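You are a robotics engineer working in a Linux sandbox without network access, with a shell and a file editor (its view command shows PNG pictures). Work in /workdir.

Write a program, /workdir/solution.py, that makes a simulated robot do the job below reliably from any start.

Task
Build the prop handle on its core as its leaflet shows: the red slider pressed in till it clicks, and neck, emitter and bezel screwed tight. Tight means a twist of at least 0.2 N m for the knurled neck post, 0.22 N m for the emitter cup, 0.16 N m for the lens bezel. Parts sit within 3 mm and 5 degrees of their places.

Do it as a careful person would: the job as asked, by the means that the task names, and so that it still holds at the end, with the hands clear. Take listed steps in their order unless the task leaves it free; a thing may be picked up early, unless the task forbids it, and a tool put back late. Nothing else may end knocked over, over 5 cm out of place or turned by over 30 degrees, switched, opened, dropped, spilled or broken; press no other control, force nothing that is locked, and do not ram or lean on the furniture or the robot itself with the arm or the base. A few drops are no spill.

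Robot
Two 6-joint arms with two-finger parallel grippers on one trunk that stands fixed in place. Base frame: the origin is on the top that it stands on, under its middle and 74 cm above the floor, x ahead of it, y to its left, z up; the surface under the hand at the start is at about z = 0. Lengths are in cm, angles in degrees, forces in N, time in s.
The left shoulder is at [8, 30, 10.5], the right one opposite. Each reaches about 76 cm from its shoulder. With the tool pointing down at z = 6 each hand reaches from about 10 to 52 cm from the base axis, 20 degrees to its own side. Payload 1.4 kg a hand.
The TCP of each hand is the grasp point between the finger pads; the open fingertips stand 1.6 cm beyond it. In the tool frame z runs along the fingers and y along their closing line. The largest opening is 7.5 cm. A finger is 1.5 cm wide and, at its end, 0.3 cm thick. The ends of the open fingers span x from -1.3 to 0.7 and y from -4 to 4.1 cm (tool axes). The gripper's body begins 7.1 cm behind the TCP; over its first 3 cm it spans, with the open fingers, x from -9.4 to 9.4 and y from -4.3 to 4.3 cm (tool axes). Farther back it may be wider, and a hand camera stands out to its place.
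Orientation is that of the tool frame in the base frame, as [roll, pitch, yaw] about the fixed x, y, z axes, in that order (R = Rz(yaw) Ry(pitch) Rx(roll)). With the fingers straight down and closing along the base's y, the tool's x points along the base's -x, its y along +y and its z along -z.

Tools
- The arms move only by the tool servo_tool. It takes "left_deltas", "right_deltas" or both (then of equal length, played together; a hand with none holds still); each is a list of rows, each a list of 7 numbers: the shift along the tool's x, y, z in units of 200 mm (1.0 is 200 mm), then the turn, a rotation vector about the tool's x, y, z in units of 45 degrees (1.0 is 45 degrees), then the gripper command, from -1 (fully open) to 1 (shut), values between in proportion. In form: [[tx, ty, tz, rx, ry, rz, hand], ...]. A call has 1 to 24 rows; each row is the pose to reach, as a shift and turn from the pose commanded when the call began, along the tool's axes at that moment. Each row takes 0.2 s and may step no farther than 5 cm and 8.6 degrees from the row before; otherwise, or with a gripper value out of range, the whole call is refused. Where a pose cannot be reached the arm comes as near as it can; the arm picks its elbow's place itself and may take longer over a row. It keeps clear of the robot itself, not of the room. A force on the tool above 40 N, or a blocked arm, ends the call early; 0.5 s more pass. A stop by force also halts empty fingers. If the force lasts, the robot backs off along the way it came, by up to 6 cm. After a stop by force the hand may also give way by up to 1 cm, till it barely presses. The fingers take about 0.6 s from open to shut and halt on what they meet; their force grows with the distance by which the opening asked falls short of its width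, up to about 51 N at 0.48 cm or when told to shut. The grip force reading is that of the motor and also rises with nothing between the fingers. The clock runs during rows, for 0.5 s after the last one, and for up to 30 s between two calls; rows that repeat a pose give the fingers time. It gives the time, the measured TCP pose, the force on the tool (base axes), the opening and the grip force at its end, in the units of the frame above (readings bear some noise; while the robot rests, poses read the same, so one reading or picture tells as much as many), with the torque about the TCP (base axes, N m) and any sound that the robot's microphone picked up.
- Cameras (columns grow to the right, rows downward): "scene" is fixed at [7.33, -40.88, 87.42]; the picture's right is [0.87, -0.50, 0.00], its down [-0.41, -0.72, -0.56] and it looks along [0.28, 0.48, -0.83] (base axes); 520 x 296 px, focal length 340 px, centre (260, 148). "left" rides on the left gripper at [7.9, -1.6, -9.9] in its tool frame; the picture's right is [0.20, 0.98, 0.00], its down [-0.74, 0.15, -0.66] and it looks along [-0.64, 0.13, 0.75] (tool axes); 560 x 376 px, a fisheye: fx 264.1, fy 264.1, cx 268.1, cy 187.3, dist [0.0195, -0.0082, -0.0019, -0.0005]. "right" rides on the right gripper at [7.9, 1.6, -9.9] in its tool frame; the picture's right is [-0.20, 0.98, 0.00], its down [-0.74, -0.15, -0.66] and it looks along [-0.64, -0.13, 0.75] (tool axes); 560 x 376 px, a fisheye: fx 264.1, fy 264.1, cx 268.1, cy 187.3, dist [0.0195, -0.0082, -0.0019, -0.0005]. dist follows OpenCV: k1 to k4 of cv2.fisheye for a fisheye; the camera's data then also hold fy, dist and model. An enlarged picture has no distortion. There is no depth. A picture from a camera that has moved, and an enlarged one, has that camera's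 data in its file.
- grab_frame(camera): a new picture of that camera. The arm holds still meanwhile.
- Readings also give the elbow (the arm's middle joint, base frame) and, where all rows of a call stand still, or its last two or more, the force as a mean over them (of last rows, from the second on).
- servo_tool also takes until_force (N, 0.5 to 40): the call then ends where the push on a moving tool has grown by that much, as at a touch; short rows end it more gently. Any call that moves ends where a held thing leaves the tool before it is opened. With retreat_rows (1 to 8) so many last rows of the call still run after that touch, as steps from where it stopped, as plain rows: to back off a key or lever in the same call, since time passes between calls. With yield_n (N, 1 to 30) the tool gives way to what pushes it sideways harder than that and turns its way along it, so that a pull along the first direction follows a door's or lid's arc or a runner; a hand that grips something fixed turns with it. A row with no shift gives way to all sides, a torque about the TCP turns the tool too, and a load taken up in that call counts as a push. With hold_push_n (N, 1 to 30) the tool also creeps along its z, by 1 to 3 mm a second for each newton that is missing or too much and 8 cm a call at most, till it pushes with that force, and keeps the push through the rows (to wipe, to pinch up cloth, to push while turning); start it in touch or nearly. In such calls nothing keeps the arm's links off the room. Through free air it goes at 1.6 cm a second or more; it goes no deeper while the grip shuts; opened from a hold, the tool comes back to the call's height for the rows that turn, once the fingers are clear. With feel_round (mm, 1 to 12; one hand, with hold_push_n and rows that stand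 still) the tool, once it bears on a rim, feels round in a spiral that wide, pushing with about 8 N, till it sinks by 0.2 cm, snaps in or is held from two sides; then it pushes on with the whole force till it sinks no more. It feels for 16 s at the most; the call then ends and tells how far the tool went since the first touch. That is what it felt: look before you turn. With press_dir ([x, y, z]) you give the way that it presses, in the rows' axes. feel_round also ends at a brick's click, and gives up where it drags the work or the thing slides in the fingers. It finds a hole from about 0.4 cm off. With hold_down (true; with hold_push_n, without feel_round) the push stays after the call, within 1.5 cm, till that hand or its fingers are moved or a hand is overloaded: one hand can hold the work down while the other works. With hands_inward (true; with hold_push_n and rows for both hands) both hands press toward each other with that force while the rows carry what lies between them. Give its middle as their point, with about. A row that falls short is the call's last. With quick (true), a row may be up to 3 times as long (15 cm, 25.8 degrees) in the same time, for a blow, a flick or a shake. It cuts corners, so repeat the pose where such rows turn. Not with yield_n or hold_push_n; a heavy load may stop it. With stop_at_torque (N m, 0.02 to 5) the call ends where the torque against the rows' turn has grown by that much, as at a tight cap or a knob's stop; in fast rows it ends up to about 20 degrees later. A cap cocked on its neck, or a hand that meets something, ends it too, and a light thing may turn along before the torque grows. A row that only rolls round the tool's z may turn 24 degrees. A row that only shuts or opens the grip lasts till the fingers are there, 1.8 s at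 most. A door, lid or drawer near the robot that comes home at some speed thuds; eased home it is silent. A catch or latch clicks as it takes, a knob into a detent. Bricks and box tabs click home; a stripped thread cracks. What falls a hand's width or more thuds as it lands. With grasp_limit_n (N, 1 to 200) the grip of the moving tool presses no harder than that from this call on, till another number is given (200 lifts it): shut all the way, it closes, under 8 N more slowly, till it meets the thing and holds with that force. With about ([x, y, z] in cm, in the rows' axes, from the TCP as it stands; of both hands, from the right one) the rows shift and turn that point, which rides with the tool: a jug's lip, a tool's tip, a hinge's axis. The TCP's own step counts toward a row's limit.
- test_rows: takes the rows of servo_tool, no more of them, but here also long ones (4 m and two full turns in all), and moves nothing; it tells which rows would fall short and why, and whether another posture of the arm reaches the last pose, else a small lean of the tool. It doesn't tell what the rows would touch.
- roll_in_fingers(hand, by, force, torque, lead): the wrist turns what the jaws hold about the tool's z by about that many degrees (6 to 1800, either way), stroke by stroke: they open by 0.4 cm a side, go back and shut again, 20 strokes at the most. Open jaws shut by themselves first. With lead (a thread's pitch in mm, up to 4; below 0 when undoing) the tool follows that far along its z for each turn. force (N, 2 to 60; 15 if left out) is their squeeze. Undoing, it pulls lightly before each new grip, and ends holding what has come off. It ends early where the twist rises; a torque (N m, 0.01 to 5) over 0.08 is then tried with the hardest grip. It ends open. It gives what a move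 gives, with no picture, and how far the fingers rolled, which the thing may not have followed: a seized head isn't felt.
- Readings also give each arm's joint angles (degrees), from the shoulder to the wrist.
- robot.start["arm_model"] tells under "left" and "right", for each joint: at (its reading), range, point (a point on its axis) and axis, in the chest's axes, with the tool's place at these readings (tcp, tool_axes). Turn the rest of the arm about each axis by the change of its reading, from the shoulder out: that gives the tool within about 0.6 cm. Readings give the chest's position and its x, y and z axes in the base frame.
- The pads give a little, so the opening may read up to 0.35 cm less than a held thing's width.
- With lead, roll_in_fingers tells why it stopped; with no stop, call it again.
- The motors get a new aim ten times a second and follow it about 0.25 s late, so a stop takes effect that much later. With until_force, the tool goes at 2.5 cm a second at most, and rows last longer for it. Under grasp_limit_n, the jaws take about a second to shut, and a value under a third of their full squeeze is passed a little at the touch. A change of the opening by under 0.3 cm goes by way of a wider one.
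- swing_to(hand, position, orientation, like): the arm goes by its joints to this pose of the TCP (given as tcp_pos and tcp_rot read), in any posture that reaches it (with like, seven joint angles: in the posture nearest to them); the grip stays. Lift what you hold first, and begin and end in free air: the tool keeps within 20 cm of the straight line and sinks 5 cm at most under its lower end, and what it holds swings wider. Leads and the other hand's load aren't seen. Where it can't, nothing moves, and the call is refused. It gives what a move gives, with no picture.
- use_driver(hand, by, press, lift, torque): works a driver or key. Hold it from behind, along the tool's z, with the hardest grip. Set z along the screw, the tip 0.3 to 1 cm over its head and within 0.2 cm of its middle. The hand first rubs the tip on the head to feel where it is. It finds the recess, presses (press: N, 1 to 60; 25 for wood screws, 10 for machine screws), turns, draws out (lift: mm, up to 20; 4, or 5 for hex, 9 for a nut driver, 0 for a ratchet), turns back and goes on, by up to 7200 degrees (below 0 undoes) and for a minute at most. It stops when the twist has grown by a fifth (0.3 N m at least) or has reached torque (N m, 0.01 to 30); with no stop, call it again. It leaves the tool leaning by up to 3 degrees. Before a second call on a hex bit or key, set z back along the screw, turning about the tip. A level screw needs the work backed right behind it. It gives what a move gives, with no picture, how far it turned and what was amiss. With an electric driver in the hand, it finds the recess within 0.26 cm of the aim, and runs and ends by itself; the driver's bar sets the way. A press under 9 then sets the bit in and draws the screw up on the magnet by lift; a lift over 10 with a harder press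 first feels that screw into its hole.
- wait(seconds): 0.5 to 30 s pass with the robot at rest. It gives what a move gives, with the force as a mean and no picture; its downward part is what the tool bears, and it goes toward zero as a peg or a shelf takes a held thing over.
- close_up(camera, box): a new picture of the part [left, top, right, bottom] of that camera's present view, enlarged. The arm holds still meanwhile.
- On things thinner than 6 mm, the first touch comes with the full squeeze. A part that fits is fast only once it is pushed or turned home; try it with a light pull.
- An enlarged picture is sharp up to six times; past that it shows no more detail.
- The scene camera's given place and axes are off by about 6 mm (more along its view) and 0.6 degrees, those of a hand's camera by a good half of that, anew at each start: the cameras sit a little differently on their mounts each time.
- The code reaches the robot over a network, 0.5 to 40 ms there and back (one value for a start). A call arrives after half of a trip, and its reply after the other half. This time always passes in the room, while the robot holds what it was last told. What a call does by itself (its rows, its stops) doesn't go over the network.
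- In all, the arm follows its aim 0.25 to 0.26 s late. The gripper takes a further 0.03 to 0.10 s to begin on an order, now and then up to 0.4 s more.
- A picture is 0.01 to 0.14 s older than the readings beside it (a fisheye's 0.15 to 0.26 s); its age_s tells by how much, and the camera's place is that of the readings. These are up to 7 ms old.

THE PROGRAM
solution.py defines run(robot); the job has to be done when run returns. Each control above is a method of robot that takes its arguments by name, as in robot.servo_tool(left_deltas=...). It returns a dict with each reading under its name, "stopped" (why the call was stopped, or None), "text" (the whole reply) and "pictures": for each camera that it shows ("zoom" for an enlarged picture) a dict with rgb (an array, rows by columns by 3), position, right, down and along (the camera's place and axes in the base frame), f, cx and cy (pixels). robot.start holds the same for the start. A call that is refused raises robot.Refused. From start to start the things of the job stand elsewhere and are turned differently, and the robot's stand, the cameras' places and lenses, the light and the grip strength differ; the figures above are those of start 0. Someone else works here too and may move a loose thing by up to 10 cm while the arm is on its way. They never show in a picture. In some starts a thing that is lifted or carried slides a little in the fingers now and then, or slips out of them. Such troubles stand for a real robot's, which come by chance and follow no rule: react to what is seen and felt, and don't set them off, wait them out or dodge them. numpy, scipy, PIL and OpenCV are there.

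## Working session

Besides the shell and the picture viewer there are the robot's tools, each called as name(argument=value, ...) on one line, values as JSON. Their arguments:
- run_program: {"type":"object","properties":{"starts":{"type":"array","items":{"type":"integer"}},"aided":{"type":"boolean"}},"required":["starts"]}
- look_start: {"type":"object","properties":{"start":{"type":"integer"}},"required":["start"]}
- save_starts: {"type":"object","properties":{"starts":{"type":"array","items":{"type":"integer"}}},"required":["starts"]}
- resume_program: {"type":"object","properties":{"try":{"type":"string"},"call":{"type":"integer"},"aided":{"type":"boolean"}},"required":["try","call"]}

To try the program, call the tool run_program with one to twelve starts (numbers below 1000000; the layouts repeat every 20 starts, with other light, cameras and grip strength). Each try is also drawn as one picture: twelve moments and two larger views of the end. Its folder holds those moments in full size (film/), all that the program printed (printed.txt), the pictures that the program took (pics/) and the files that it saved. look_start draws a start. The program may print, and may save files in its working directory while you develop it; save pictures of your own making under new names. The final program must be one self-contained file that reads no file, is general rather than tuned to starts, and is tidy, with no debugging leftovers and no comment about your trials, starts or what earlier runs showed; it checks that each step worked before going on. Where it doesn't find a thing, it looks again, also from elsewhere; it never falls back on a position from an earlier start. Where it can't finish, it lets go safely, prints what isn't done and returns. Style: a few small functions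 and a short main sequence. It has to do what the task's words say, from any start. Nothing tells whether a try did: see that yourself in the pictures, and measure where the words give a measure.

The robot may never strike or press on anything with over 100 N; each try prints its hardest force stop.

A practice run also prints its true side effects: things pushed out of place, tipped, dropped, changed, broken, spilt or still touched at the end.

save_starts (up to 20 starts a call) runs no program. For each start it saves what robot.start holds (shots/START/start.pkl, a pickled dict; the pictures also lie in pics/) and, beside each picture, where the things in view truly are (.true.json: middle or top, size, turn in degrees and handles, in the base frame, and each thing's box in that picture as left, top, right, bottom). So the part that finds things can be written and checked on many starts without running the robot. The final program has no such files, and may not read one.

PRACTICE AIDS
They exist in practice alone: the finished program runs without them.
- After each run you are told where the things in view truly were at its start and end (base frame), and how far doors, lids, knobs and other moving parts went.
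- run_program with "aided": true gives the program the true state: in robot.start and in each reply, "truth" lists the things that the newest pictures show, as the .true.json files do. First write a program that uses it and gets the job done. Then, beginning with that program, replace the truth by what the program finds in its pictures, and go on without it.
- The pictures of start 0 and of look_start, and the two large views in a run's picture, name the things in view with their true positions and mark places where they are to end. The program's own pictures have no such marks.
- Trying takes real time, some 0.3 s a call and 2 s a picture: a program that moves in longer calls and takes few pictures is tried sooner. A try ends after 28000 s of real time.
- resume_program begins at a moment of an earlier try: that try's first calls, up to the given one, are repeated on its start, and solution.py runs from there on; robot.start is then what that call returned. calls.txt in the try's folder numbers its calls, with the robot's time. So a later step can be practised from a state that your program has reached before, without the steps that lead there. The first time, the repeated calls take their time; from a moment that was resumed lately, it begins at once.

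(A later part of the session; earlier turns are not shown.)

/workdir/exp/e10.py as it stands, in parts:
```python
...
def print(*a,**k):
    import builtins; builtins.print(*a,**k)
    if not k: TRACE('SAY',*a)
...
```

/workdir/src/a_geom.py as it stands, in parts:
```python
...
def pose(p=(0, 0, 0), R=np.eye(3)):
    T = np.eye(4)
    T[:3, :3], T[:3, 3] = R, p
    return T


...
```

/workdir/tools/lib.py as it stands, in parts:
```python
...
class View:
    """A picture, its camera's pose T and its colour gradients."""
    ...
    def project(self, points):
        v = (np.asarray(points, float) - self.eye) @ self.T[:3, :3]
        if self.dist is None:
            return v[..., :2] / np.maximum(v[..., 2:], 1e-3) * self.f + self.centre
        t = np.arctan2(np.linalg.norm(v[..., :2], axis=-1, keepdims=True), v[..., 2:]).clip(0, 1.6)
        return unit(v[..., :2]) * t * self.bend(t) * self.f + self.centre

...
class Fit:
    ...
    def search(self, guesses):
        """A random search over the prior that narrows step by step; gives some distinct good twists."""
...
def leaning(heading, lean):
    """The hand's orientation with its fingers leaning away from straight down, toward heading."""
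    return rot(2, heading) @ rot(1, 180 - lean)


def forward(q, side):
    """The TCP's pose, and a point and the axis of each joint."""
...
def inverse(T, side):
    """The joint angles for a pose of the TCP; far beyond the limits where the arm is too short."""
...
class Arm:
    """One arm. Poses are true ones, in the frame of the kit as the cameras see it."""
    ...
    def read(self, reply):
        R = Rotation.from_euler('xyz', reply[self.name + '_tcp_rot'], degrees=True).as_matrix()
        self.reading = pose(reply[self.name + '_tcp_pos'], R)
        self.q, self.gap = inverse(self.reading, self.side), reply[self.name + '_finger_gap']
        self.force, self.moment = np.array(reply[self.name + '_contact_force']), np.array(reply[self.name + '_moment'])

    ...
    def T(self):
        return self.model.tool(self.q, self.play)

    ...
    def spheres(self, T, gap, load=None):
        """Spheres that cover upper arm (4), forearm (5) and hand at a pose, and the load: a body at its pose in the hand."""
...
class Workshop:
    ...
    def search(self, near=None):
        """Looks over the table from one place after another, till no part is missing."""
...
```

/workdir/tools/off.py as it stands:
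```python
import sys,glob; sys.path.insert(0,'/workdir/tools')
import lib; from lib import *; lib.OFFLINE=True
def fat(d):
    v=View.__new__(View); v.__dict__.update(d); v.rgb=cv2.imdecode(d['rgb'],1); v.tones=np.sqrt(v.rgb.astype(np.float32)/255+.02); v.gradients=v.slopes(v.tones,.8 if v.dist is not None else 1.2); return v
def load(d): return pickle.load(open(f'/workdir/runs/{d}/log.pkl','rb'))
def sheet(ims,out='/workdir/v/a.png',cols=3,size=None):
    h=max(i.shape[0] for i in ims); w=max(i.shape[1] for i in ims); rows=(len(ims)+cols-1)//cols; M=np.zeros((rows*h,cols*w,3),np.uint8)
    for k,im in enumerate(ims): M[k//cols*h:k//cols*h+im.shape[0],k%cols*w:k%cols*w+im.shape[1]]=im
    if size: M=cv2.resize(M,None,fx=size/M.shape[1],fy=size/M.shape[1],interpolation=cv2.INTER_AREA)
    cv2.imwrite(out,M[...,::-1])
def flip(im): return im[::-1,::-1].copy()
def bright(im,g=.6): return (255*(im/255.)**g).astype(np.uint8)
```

```bash
cd /workdir && cat > tools/forces.py <<'E'
import sys,re,numpy as np
f=open(sys.argv[1]).read().split('\n'); lim=float(sys.argv[2]); tag=''
for l in f:
    if 'MOUNT' in l: tag=l.split('MOUNT')[1].rsplit(' ',1)[0]
    m=re.search(r' F (\[.*?\])',l)
    if m and np.linalg.norm(eval(m.group(1)))>lim: print(tag,re.sub(r' M \[.*?\]','',l)[:170])
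E
python3 tools/forces.py runs/031_start44/trace.txt 6 | tail -12; awk '/MOUNT bezel/{f=1} f' runs/031_start44/trace.txt | grep -E "bodies|PICK|SAY" | tail -22| cut -c1-140; echo; awk '/MOUNT housing/{f=1} /MOUNT slider/{f=0} f' runs/031_start53/trace.txt | head -22 | cut -c1-190
```

```text
[822] SAY Mishap: no grasp fits the bezel as it lay.
[826] fit 246 21 bodies s=0.63 x=[ 0.03 -0.04  0.01] [-0.17 -0.05 -0.05] cpu 0.6
[827] PICK bezel right [14.45  1.74  2.07] tilt 90 heading 76 slant 30 lean 60
[832] fit 247 22 bodies s=0.68 x=[0.01 0.07 0.03] [ 0.15 -0.03 -0.19] cpu 0.8
[844] SAY Mishap: no grasp fits the bezel as it lay.
[846] fit 248 21 bodies s=0.59 x=[0.   0.   0.03] [ 0.07 -0.04  0.  ] cpu 0.6
[847] PICK bezel left [14.02  2.06  1.96] tilt 90 heading -104 slant 30 lean 120
[852] fit 249 22 bodies s=0.56 x=[-0.01 -0.03  0.06] [-0.13  0.02  0.07] cpu 0.4
[864] SAY Mishap: no grasp fits the bezel as it lay.
[869] fit 250 21 bodies s=0.67 x=[ 0.03 -0.    0.01] [ 0.05 -0.07 -0.11] cpu 0.7
[870] PICK bezel left [14.08 -1.92  2.12] tilt 90 heading -166 slant 30 lean 120
[875] fit 251 22 bodies s=0.69 x=[-0.1  -0.06  0.02] [-0.13  0.17 -0.03] cpu 0.4
[888] SAY Mishap: no grasp fits the bezel as it lay.
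[892] fit 252 21 bodies s=0.61 x=[0.01 0.   0.02] [-0.05 -0.05  0.01] cpu 0.6
[893] PICK bezel right [13.93 -1.65  2.16] tilt 90 heading 14 slant 18 lean 105
[898] fit 253 22 bodies s=0.41 x=[-0.04 -0.02 -0.03] [-0.05  0.02  0.03] cpu 0.5
[905] SAY Mishap: there is no place to put the bezel down.
[906] SAY Mishap: there is no place to put the bezel down.
[907] SAY Mishap: there is no place to put the bezel down.
[908] SAY Mishap: there is no place to put the bezel down.
[909] SAY Mishap: there is no place to put the bezel down.
[910] SAY Stopped: there is no place to put the bezel down. Not mounted: bezel.

[326] MOUNT housing 507.6
[326] CHOOSE housing left heading 18 lean 40 cpu 0.1
[327] servo_tool r 24  t 513.8 p [32.4, -18.1, 24.35] F [-0.1, 2.2, 1.1] M [-0.01, 0.03, -0.03] gap 7.49 0.1 |  
[328] servo_tool r 18  t 517.9 p [26.44, -32.12, 17.58] F [1.2, 0.2, 1.2] M [-0.01, 0.01, 0.01] gap 7.49 0.0 |  
[328] TRAVEL right [ 26. -32.  17.] 0 cpu 0.3
[328] PICK housing left [33.92 39.88  4.1 ] tilt 0 heading 18 slant 40 lean 40
[329] servo_tool l 19  t 522.4 p [33.71, 39.91, 11.25] F [-0.7, 0.1, 0.8] M [0.02, 0.01, -0.04] gap 4.94 0.0 |  
[329] TRAVEL left [33.24 39.67 10.64] 18 cpu 0.2
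[330] fit 139 22 bodies s=0.52 x=[ 0.02 -0.02 -0.01] [-0.04 -0.03  0.01] cpu 0.3
[331] fit 140 housing s=0.60 x=[-0.07 -0.02  0.07] [ 0.01 -0.17  1.02] cpu 0.2
[332] servo_tool l 3  t 524.2 p [33.69, 40.06, 8.53] F [-0.5, -0.5, 0.3] M [-0.03, -0.03, 0.0] gap 4.94 0.1 |  
[333] servo_tool l 3 {'until_force': 8} t 525.3 p [33.68, 40.01, 7.39] F [0.1, -0.3, 0.6] M [0.0, 0.05, 0.0] gap 4.94 0.1 |  
[334] servo_tool l 2  t 526.2 p [33.65, 40.25, 7.29] F [-0.2, -0.4, -0.4] M [0.02, -0.03, 0.0] gap 4.94 0.0 |  
[335] servo_tool l 1 {'grasp_limit_n': 200} t 527.2 p [33.66, 40.23, 7.3] F [-0.3, 0.1, 0.7] M [0.02, 0.03, -0.02] gap 3.26 60.5 |  
[336] servo_tool l 3  t 528.3 p [33.62, 40.22, 9.0] F [0.1, -0.6, 0.1] M [0.0, -0.03, 0.02] gap 0.0 45.8 |  
[337] servo_tool l 1  t 529.2 p [33.59, 40.27, 9.07] F [-0.5, -0.2, -0.6] M [0.01, 0.03, 0.03] gap 4.97 0.1 |  
[338] servo_tool l 2  t 530.1 p [33.71, 40.28, 11.44] F [-0.2, 0.2, -1.0] M [0.0, -0.02, -0.04] gap 4.97 0.0 |  
[338] SAY Mishap: the fingers have missed the housing.
[338] CHOOSE housing left heading 19 lean 40 cpu 0.1
[338] PICK housing left [33.94 39.91  4.1 ] tilt 0 heading 19 slant 40 lean 40
[339] servo_tool l 4  t 531.5 p [33.76, 40.15, 11.44] F [0.1, 0.2, 0.0] M [0.01, -0.02, -0.01] gap 4.97 0.0 |  
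[339] TRAVEL left [33.28 39.68 10.64] 19 cpu 0.0
```

```bash
cd /workdir && awk '/MOUNT slider/{f=1} /MOUNT copper/{f=0} f' runs/031_start46/trace.txt | grep -E "MEASURE|until_force|DOWN|PICK" | cut -c1-210 | head -30; echo;  awk '/MOUNT lamp/{f=1} /MOUNT lens/{f=0} f' runs/031_start46/trace.txt | grep -E "MEASURE|until_force|DOWN|PICK" | cut -c1-210 | head -24
```

```text
[347] PICK slider right [ 37.2  -12.51   2.98] tilt 0 heading 0 slant 40 lean 40
[353] servo_tool r 4 {'until_force': 8} t 597.0 p [36.46, -11.87, 4.99] F [-1.3, -1.5, 0.1] M [-0.04, -0.04, 0.0] gap 3.08 0.1 |  
[363] MEASURE slider seen 2 change [-0.15 -0.05  0.08] [-0.3   1.49 -1.97] at [-2.58 -0.09 17.87] tilt 1.7 
[367] MEASURE slider seen 2 change [ 0.01 -0.    0.02] [-0.02 -0.71 -0.39] at [-2.46  0.02 17.5 ] tilt 0.5 
[370] servo_tool r 10 {'until_force': 5} t 622.1 p [25.66, -1.13, 20.9] F [-0.3, -1.0, -0.9] M [-0.01, 0.05, -0.02] gap 1.3 56.7 | stopped in row 5 (right hand): the force on the tool changed by as much as was 
[374] MEASURE slider seen 2 change [-0.09  0.04  0.01] [ 0.3   1.21 -0.85] at [-2.63  0.1  17.76] tilt 1.4 
[378] servo_tool r 10 {'until_force': 6} t 629.4 p [25.72, -1.07, 20.93] F [-0.6, -0.9, -0.8] M [0.02, -0.03, -0.01] gap 1.3 56.8 | stopped in row 6 (right hand): the force on the tool changed by as much as was
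[382] MEASURE slider seen 1 change [-0.14 -0.03 -0.01] [-0.41  6.19 -0.26] at [-2.78 -0.11 17.62] tilt 6.4 
[389] MEASURE slider seen 1 change [ 0.    0.08 -0.08] [0.91 1.67 3.93] at [-2.6   0.01 17.23] tilt 1.8 
[395] MEASURE slider seen 1 change [ 0.34 -0.05 -0.01] [-0.17 -2.09 -3.68] at [-2.21  0.   17.36] tilt 2.1 
[402] MEASURE slider seen 2 change [-0.14 -0.01  0.19] [-0.31 -8.48 -0.1 ] at [-2.73 -0.09 17.53] tilt 8.4 
[407] MEASURE slider seen 2 change [ 0.03  0.01 -0.09] [-0.25  0.41  0.19] at [-2.52  0.04 17.23] tilt 0.5 
[410] servo_tool r 10 {'until_force': 7} t 657.3 p [25.53, -1.11, 19.39] F [0.0, 0.9, 0.7] M [-0.01, -0.02, 0.03] gap 1.3 57.4 |  
[411] servo_tool r 1 {'until_force': 7} t 658.0 p [25.49, -1.09, 19.15] F [0.2, 0.5, 0.2] M [-0.02, 0.02, 0.06] gap 1.3 57.1 |  
[411] DOWN slider [-0.11 -0.01  0.08] (np.float64(2.0), 0.1, 0.9)

[775] PICK lamp left [ 11.63 -17.79   1.73] tilt 2 heading -126 slant 41 lean 40
[782] servo_tool l 4 {'until_force': 8} t 1305.3 p [11.36, -17.95, 3.6] F [0.2, -0.6, 0.4] M [0.01, 0.03, -0.01] gap 4.28 0.1 |  
[793] MEASURE lamp seen 0 change [0. 0. 0.] [-0. -0.  0.] at [ 0.01  0.08 26.45] tilt 0.5 ([28.5, -1.0, 27.7], -142.0, 0)
[800] MEASURE lamp seen 0 change [0. 0. 0.] [ 0. -0.  0.] at [-0.03 -0.   26.19] tilt 0.2 ([28.6, -1.0, 27.4], -142.0, 0)
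[804] MEASURE lamp seen 0 change [ 0.  0. -0.] [ 0.  0. -0.] at [-0.04  0.01 26.21] tilt 0.2 ([28.6, -1.0, 27.5], -142.0, 0)
[808] MEASURE lamp seen 0 change [-0. -0.  0.] [ 0.  0. -0.] at [-0.03  0.01 26.23] tilt 0.3 ([28.6, -1.0, 27.5], -142.0, 0)
[815] MEASURE lamp seen 1 change [ 0.18 -0.07  0.16] [-1.58 -1.31  0.  ] at [ 0.12 -0.04 26.33] tilt 1.9 ([28.6, -1.0, 27.4], -142.0, 0)
[820] servo_tool l 7 {'until_force': 5} t 1354.8 p [27.95, -0.7, 29.02] F [-0.8, 1.5, -1.9] M [-0.01, -0.02, 0.0] gap 2.55 56.5 | stopped in row 5 (left hand): the force on the tool changed by as much as was as
[824] MEASURE lamp seen 1 change [-0.09 -0.12 -0.01] [-0.11  0.03 -0.12] at [-0.12 -0.02 26.53] tilt 0.2 ([28.3, -1.0, 27.6], -142.0, 2)
[829] MEASURE lamp seen 1 change [ 0.03  0.06 -0.03] [0.12 0.31 0.1 ] at [ 0.    0.02 26.17] tilt 0.3 ([28.4, -0.9, 27.3], -142.0, 2)
[836] MEASURE lamp seen 1 change [0.08 0.17 0.01] [ 0.83 -0.03  0.11] at [ 0.11  0.24 26.12] tilt 1.1 ([28.5, -0.8, 27.2], -142.0, 2)
[840] MEASURE lamp seen 1 change [0.05 0.04 0.08] [-0.05  1.36  0.26] at [ 0.06  0.09 26.26] tilt 1.3 ([28.4, -1.0, 27.3], -142.0, 1)
[847] MEASURE lamp seen 0 change [ 0. -0.  0.] [ 0.  0. -0.] at [ 0.   -0.01 26.27] tilt 0.2 ([28.3, -1.1, 27.3], -142.0, 1)
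[849] servo_tool l 7 {'until_force': 6} t 1382.5 p [28.11, -1.24, 29.12] F [0.3, 1.0, -1.4] M [-0.06, 0.0, -0.02] gap 2.55 56.9 | stopped in row 6 (left hand): the force on the tool changed by as much as was as
[853] MEASURE lamp seen 1 change [-0.14 -0.2  -0.05] [-1.02 -1.23 -0.08] at [-0.21 -0.05 26.35] tilt 1.3 ([28.2, -1.0, 27.4], -142.0, 1)
[858] MEASURE lamp seen 1 change [-0.04 -0.08 -0.03] [ 0.24 -0.33 -0.11] at [-0.2  -0.09 26.15] tilt 0.6 ([28.2, -1.0, 27.2], -142.0, 2)
[862] MEASURE lamp seen 1 change [-0.01  0.04  0.02] [-0.06 -0.16  0.02] at [-0.12  0.01 26.18] tilt 0.3 ([28.3, -0.9, 27.2], -142.0, 2)
[866] MEASURE lamp seen 1 change [-0.01 -0.01  0.  ] [ 0.01  0.09 -0.  ] at [-0.1   0.04 26.2 ] tilt 0.3 ([28.4, -0.9, 27.3], -142.0, 2)
[871] MEASURE lamp seen 1 change [0.09 0.09 0.01] [-0.05  0.13  0.16] at [-0.02  0.07 26.25] tilt 0.3 ([28.5, -0.9, 27.3], -142.0, 2)
[876] servo_tool l 7 {'until_force': 7} t 1408.5 p [28.12, -0.95, 29.17] F [-1.4, 1.5, -1.7] M [-0.05, -0.03, 0.0] gap 2.55 57.6 | stopped in row 7 (left hand): the force on the tool changed by as much as was a
[880] MEASURE lamp seen 1 change [-0.06 -0.11 -0.02] [-0.08 -0.1  -0.14] at [-0.19  0.01 26.41] tilt 0.5 ([28.3, -0.9, 27.5], -142.0, 2)
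[887] MEASURE lamp seen 1 change [ 0.01  0.02 -0.01] [ 0.35 -0.12  0.01] at [ 0.03 -0.12 26.15] tilt 0.3 ([28.5, -1.0, 27.2], -142.0, 2)
[891] MEASURE lamp seen 0 change [-0.  0. -0.] [ 0. -0.  0.] at [-0.05 -0.11 26.18] tilt 0.2 ([28.4, -1.0, 27.3], -142.0, 2)
[898] MEASURE lamp seen 2 change [-0.02  0.11  0.01] [ 0.45 -0.07  1.23] at [-0.06  0.08 26.08] tilt 0.4 ([28.4, -0.9, 27.2], -142.0, 2)
```

```bash
cd /workdir && awk '/^\[888\] SAY/{f=1} f' runs/031_start44/trace.txt | grep -v SAY | cut -c1-200; python3 - <<'E'
import sys; sys.path.insert(0,'/workdir/tools')
from off import *
import re
t=open('/workdir/runs/031_start46/trace.txt').read().split('MOUNT lamp')[1].split('MOUNT lens')[0]
L=re.findall(r'fit (\d+) ([\w ]+?) s=([\d.]+)',t); print(L[:14])
ims=[cv2.resize(cv2.imread(f'/workdir/runs/031_start46/fits/{int(n):03d}.jpg')[...,::-1],(400,400)) for n,_,_ in L[1:5]]
t=open('/workdir/runs/031_start44/trace.txt').read().split('MOUNT lamp')[1].split('MOUNT bezel')[0]
L=re.findall(r'fit (\d+) ([\w ]+?) s=([\d.]+)',t); print(L)
ims+=[cv2.resize(cv2.imread(f'/workdir/runs/031_start44/fits/{int(n):03d}.jpg')[...,::-1],(400,400)) for n,_,_ in L[1:5]+L[-6:-2]]
sheet(ims,cols=4)
E
```

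```text
[889] servo_tool r 1  t 1557.5 p [23.02, -42.69, 17.51] F [-0.5, -0.3, -1.3] M [0.01, -0.03, 0.02] gap 7.48 0.0 |  
[889] TRAVEL right [ 24. -42.  17.] -35 cpu 0.0
[890] servo_tool l 24  t 1562.9 p [11.66, 3.21, 14.02] F [1.0, 1.0, -0.9] M [-0.01, 0.01, -0.05] gap 7.51 0.1 |  
[891] servo_tool l 3  t 1564.0 p [11.66, 3.21, 14.03] F [0.5, -0.1, -0.7] M [-0.01, 0.01, -0.03] gap 7.51 0.0 |  
[891] TRAVEL left [11.62  2.7  14.  ] -70 cpu 0.1
[892] fit 252 21 bodies s=0.61 x=[0.01 0.   0.02] [-0.05 -0.05  0.01] cpu 0.6
[893] RECOGNISE bezel [14.8  -2.92  0.1 ] (array([13.93, -1.65,  2.16]), 90) cpu 9.0
[893] PICK bezel right [13.93 -1.65  2.16] tilt 90 heading 14 slant 18 lean 105
[894] servo_tool l 24  t 1581.2 p [29.17, 28.29, 16.59] F [1.3, -1.0, 1.0] M [0.0, 0.04, 0.02] gap 7.51 0.1 |  
[895] servo_tool l 12  t 1584.1 p [23.62, 41.31, 16.72] F [-0.1, -0.4, 0.0] M [-0.03, 0.04, 0.0] gap 7.51 0.0 |  
[895] TRAVEL left [24. 42. 17.] 35 cpu 0.4
[896] servo_tool r 24  t 1590.0 p [28.67, -18.02, 13.6] F [0.9, 1.2, 1.2] M [0.01, -0.01, 0.03] gap 5.89 0.0 |  
[897] servo_tool r 23  t 1595.1 p [12.4, -0.52, 7.05] F [-0.7, -1.5, 0.7] M [-0.03, 0.02, 0.05] gap 5.89 0.0 |  the right forearm leant on something, up to 27 N
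[897] TRAVEL right [13.48 -0.94  7.16] 14 cpu 0.5
[898] fit 253 22 bodies s=0.41 x=[-0.04 -0.02 -0.03] [-0.05  0.02  0.03] cpu 0.5
[899] RECOGNISE bezel [13.93 -1.65  2.16] (array([13.91, -1.68,  2.1 ]), 90) cpu 8.4
[900] servo_tool r 3  t 1605.3 p [12.43, -0.83, 4.05] F [-0.4, 1.2, 0.8] M [-0.02, 0.04, 0.04] gap 5.89 0.1 |  
[901] servo_tool r 4 {'until_force': 8} t 1606.6 p [12.47, -0.95, 2.97] F [0.4, -0.6, 0.5] M [-0.01, 0.01, 0.0] gap 5.89 0.1 |  
[902] servo_tool r 2  t 1607.5 p [12.51, -0.93, 2.83] F [-0.1, 0.0, -0.1] M [0.0, -0.01, 0.0] gap 5.89 0.0 |  
[903] servo_tool r 1 {'grasp_limit_n': 200} t 1609.0 p [12.5, -0.95, 2.77] F [-0.7, -0.6, 1.6] M [0.02, -0.04, -0.03] gap 4.14 58.0 |  
[904] servo_tool r 3  t 1610.1 p [12.5, -0.91, 4.29] F [0.5, 1.3, -1.5] M [0.0, -0.01, 0.01] gap 4.14 57.8 |  
[905] servo_tool r 2  t 1611.0 p [12.38, -1.05, 8.35] F [1.4, 0.5, -1.5] M [0.03, 0.01, 0.01] gap 4.14 58.1 |  
[906] servo_tool r 2  t 1612.3 p [12.38, -1.14, 10.31] F [2.0, 2.1, -0.3] M [0.0, -0.01, 0.03] gap 4.14 58.0 |  
[907] servo_tool r 2  t 1613.6 p [12.4, -1.16, 11.11] F [0.6, 0.3, -1.6] M [0.03, 0.01, -0.03] gap 4.14 58.5 |  right hand out of reach, approached as far as the arm can: row 2 (row 2: joint 4 at its 
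[908] servo_tool r 2  t 1614.6 p [12.3, -1.22, 11.33] F [0.6, -1.7, -1.4] M [-0.01, 0.01, 0.02] gap 4.14 58.3 |  right hand out of reach, approached as far as the arm can: row 1 (row 1: joint 4 at its
[909] servo_tool r 2  t 1615.6 p [12.33, -1.26, 11.42] F [1.3, 1.4, -0.2] M [0.02, -0.02, 0.05] gap 4.14 58.2 |  right hand out of reach, approached as far as the arm can: row 1 (row 1: joint 4 at its
[910] servo_tool r 2  t 1616.5 p [12.32, -1.3, 11.53] F [0.4, 0.5, -0.3] M [-0.01, 0.02, 0.01] gap 4.14 57.4 |  right hand out of reach, approached as far as the arm can: row 1 (row 1: joint 4 at its 
[911] servo_tool l 1  t 1617.7 p [23.63, 41.55, 16.66] F [-0.5, 0.2, -0.6] M [-0.02, -0.03, -0.01] gap 7.51 0.0 |  
[911] TRAVEL left [24. 42. 17.] 35 cpu 0.0
[912] servo_tool r 24  t 1623.4 p [25.94, -19.57, 16.68] F [-0.1, 0.2, -1.6] M [-0.01, 0.03, 0.01] gap 4.14 57.8 |  
[913] servo_tool r 15  t 1627.0 p [25.19, -32.5, 17.38] F [0.2, 0.3, 0.9] M [-0.02, 0.03, -0.01] gap 4.14 57.9 |  
[913] TRAVEL right [ 26. -32.  17.] 0 cpu 0.4
[('245', '22 bodies', '0.44'), ('246', '18 bodies', '0.30'), ('247', 'lamp', '0.70'), ('248', '18 bodies', '0.27'), ('249', 'lamp', '0.56'), ('250', '18 bodies', '0.29'), ('251', 'lamp', '0.68'), ('252', '18 bodies', '0.28'), ('253', 'lamp', '0.60'), ('254', '18 bodies', '0.28'), ('255', 'lamp', '0.69'), ('256', '18 bodies', '0.28'), ('257', 'lamp', '0.59'), ('258', '18 bodies', '0.27')]
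[('213', '22 bodies', '0.81'), ('214', '18 bodies', '0.27'), ('215', 'lamp', '0.50'), ('216', '18 bodies', '0.37'), ('217', 'lamp', '0.66'), ('218', '18 bodies', '0.30'), ('219', 'lamp', '0.60'), ('220', '18 bodies', '0.36'), ('221', 'lamp', '0.56'), ('222', '18 bodies', '0.32'), ('223', 'lamp', '0.62'), ('224', '18 bodies', '0.38'), ('225', 'lamp', '0.68'), ('226', '18 bodies', '0.31'), ('227', 'lamp', '0.60'), ('228', '18 bodies', '0.35'), ('229', 'lamp', '0.60'), ('230', '19 bodies', '0.39'), ('231', 'lamp', '0.77'), ('232', '22 bodies', '0.61'), ('233', '19 bodies', '0.40'), ('234', 'lens', '0.47'), ('235', '19 bodies', '0.39'), ('236', 'lens', '0.43'), ('237', '19 bodies', '0.39'), ('238', 'lens', '0.46'), ('239', '19 bodies', '0.39'), ('240', 'lens', '0.45'), ('241', '20 bodies', '0.40'), ('242', 'lens', '0.71')]
```

View /workdir/v/a.png

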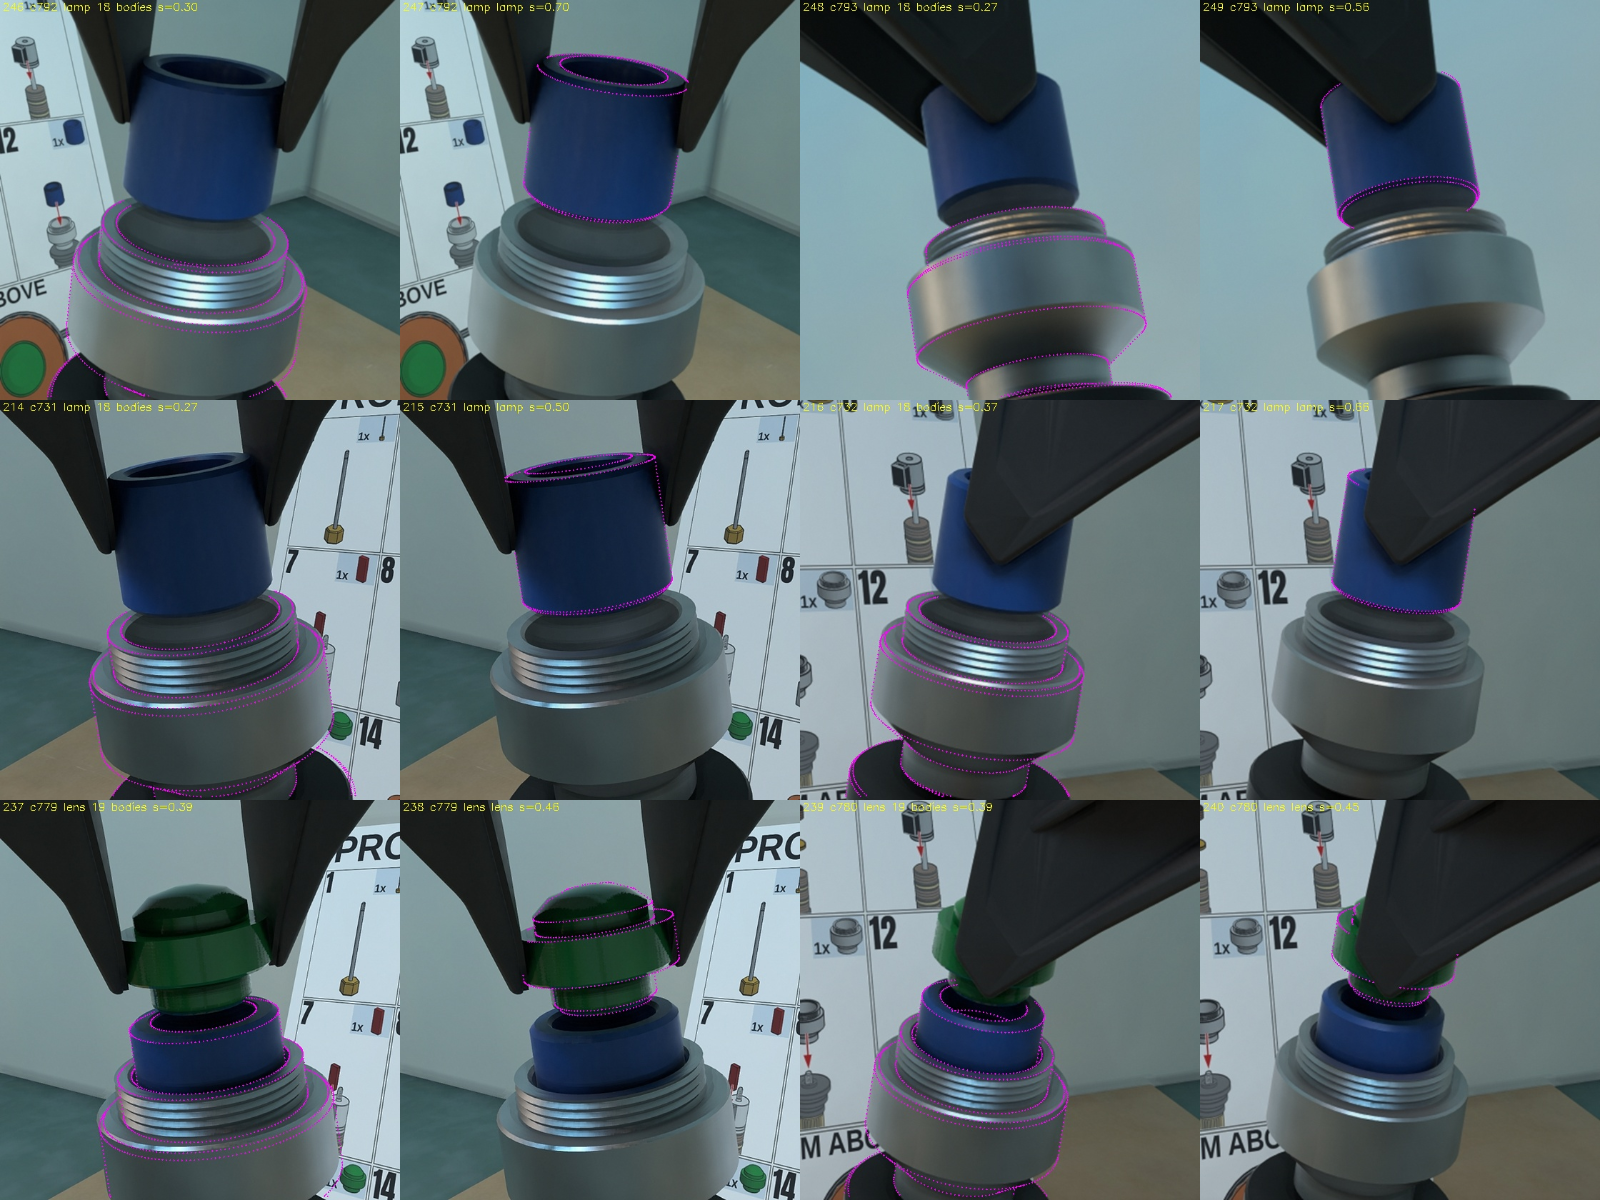

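```bash
cd /workdir && grep -h -o "the [a-z]* [a-z ]* leant on[^;|]*" runs/0[23]*/trace.txt | sort | uniq -c; grep -c "leant" runs/0[23]*/trace.txt | grep -v ":0"; sed -n 896,899p runs/031_start44/calls.txt | cut -c1-300; ls runs/031_start44/film runs/031_start44/pics | tail -30 | tr '\n' ' '; python3 - <<'E'
import sys; sys.path.insert(0,'/workdir/tools')
from off import *
for p,h,l in (((28.67,-18.02,13.6),0,20),((13.48,-.94,7.16),14,18),((13.48,-.94,7.16),14,-18)):
    q=inverse(pose(p,leaning(h,l)),-1); print(q,forward(q,-1)[1][2:5])
E
```

```text
      1 the left forearm leant on something, up to 20 N
      1 the right forearm leant on something, up to 13 N
      1 the right forearm leant on something, up to 27 N
runs/031_start44/trace.txt:2
runs/031_start49/trace.txt:1
896 1590.0 s servo_tool
897 1595.1 s servo_tool
898 1595.1 s grab_frame
899 1595.7 s close_up
893_right.json 893_right.png 894_zoom.json 894_zoom.png 908_right.json 908_right.png 909_zoom.json 909_zoom.png 914_left.json 914_left.png 915_zoom.json 915_zoom.png 932_right.json 932_right.png 933_zoom.json 933_zoom.png 938_left.json 938_left.png 939_zoom.json 939_zoom.png 955_left.json 955_left.png 956_zoom.json 956_zoom.png 962_right.json 962_right.png 963_zoom.json 963_zoom.png 978_scene.json 978_scene.png [ 29.57 -11.23 111.83  61.84  99.72  28.07] [[  3.27 -31.55  36.39]
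 [ 25.17 -19.12  37.79]
 [ 27.11 -18.02  30.74]]
[ 77.2    3.92 111.69  56.05 106.01  62.02] [[  6.84 -26.29  36.84]
 [ 12.31  -2.22  31.66]
 [ 12.55  -1.17  24.35]]
[62.17 23.32 93.96 74.95 76.69 46.74] [[ 11.81 -18.99  34.74]
 [ 23.26   2.7   28.85]
 [ 22.53   1.32  21.63]]
```

```bash
cd /workdir && grep -B3 "leant" runs/031_start44/trace.txt runs/031_start49/trace.txt | cut -c1-220; cat > /tmp/t4.py <<'E'
import sys; sys.path.insert(0,'/workdir/tools')
from off import *
ims=[]
for s in (0,2,5,7,9,13):
    class R: pass
    r=R(); r.start=pickle.load(open(f'/workdir/shots/{s}/start.pkl','rb')); v=View(r.start['pictures']['scene']); im=cv2.resize(bright(v.rgb,.8),None,fx=1.5,fy=1.5,interpolation=cv2.INTER_CUBIC)
    for n in ('left','right'):
        a=Arm(r,n); S=a.spheres(a.T,7.5)
        for p in S[S[:,3]>1.5]:
            u=v.project(p[:3]); d=(p[:3]-v.eye)@v.T[:3,2]; cv2.circle(im,tuple((u*1.5).astype(int)),int(1.5*v.f*p[3]/d),(255,0,255),1)
    ims.append(im)
sheet(ims,cols=2)
E
python3 /tmp/t4.py
```

```text
runs/031_start44/trace.txt-[872] servo_tool r 10  t 1525.2 p [23.11, -42.61, 17.42] F [-0.3, -0.5, 0.3] M [0.03, 0.02, 0.01] gap 7.48 0.1 |  
runs/031_start44/trace.txt-[872] TRAVEL right [ 24. -42.  17.] -35 cpu 0.3
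runs/031_start44/trace.txt-[873] servo_tool l 24  t 1530.9 p [23.46, 11.8, 12.23] F [0.0, 0.9, -0.5] M [-0.02, -0.03, 0.0] gap 5.88 0.0 |  
runs/031_start44/trace.txt:[874] servo_tool l 16  t 1534.6 p [14.23, -1.31, 7.18] F [-0.1, 0.8, 0.3] M [0.0, -0.01, 0.0] gap 5.88 0.1 |  the left forearm leant on something, up to 20 N
--
runs/031_start44/trace.txt-[895] servo_tool l 12  t 1584.1 p [23.62, 41.31, 16.72] F [-0.1, -0.4, 0.0] M [-0.03, 0.04, 0.0] gap 7.51 0.0 |  
runs/031_start44/trace.txt-[895] TRAVEL left [24. 42. 17.] 35 cpu 0.4
runs/031_start44/trace.txt-[896] servo_tool r 24  t 1590.0 p [28.67, -18.02, 13.6] F [0.9, 1.2, 1.2] M [0.01, -0.01, 0.03] gap 5.89 0.0 |  
runs/031_start44/trace.txt:[897] servo_tool r 23  t 1595.1 p [12.4, -0.52, 7.05] F [-0.7, -1.5, 0.7] M [-0.03, 0.02, 0.05] gap 5.89 0.0 |  the right forearm leant on something, up to 27 N
--
runs/031_start49/trace.txt-[840] SAY Stopped: there is no place to put the lamp down. Not mounted: lamp, lens, bezel.
runs/031_start49/trace.txt-[841] servo_tool l 1  t 1491.6 p [24.2, 42.78, 17.43] F [1.0, -0.4, 0.8] M [0.01, 0.0, -0.02] gap 3.75 0.1 |  
runs/031_start49/trace.txt-[841] TRAVEL left [24. 42. 17.] 35 cpu 0.0
runs/031_start49/trace.txt:[842] servo_tool r 24  t 1497.6 p [23.9, -19.96, 16.25] F [-0.4, -0.4, -0.4] M [0.04, 0.01, 0.0] gap 2.57 56.4 |  the right forearm leant on something, up to 13 N
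```

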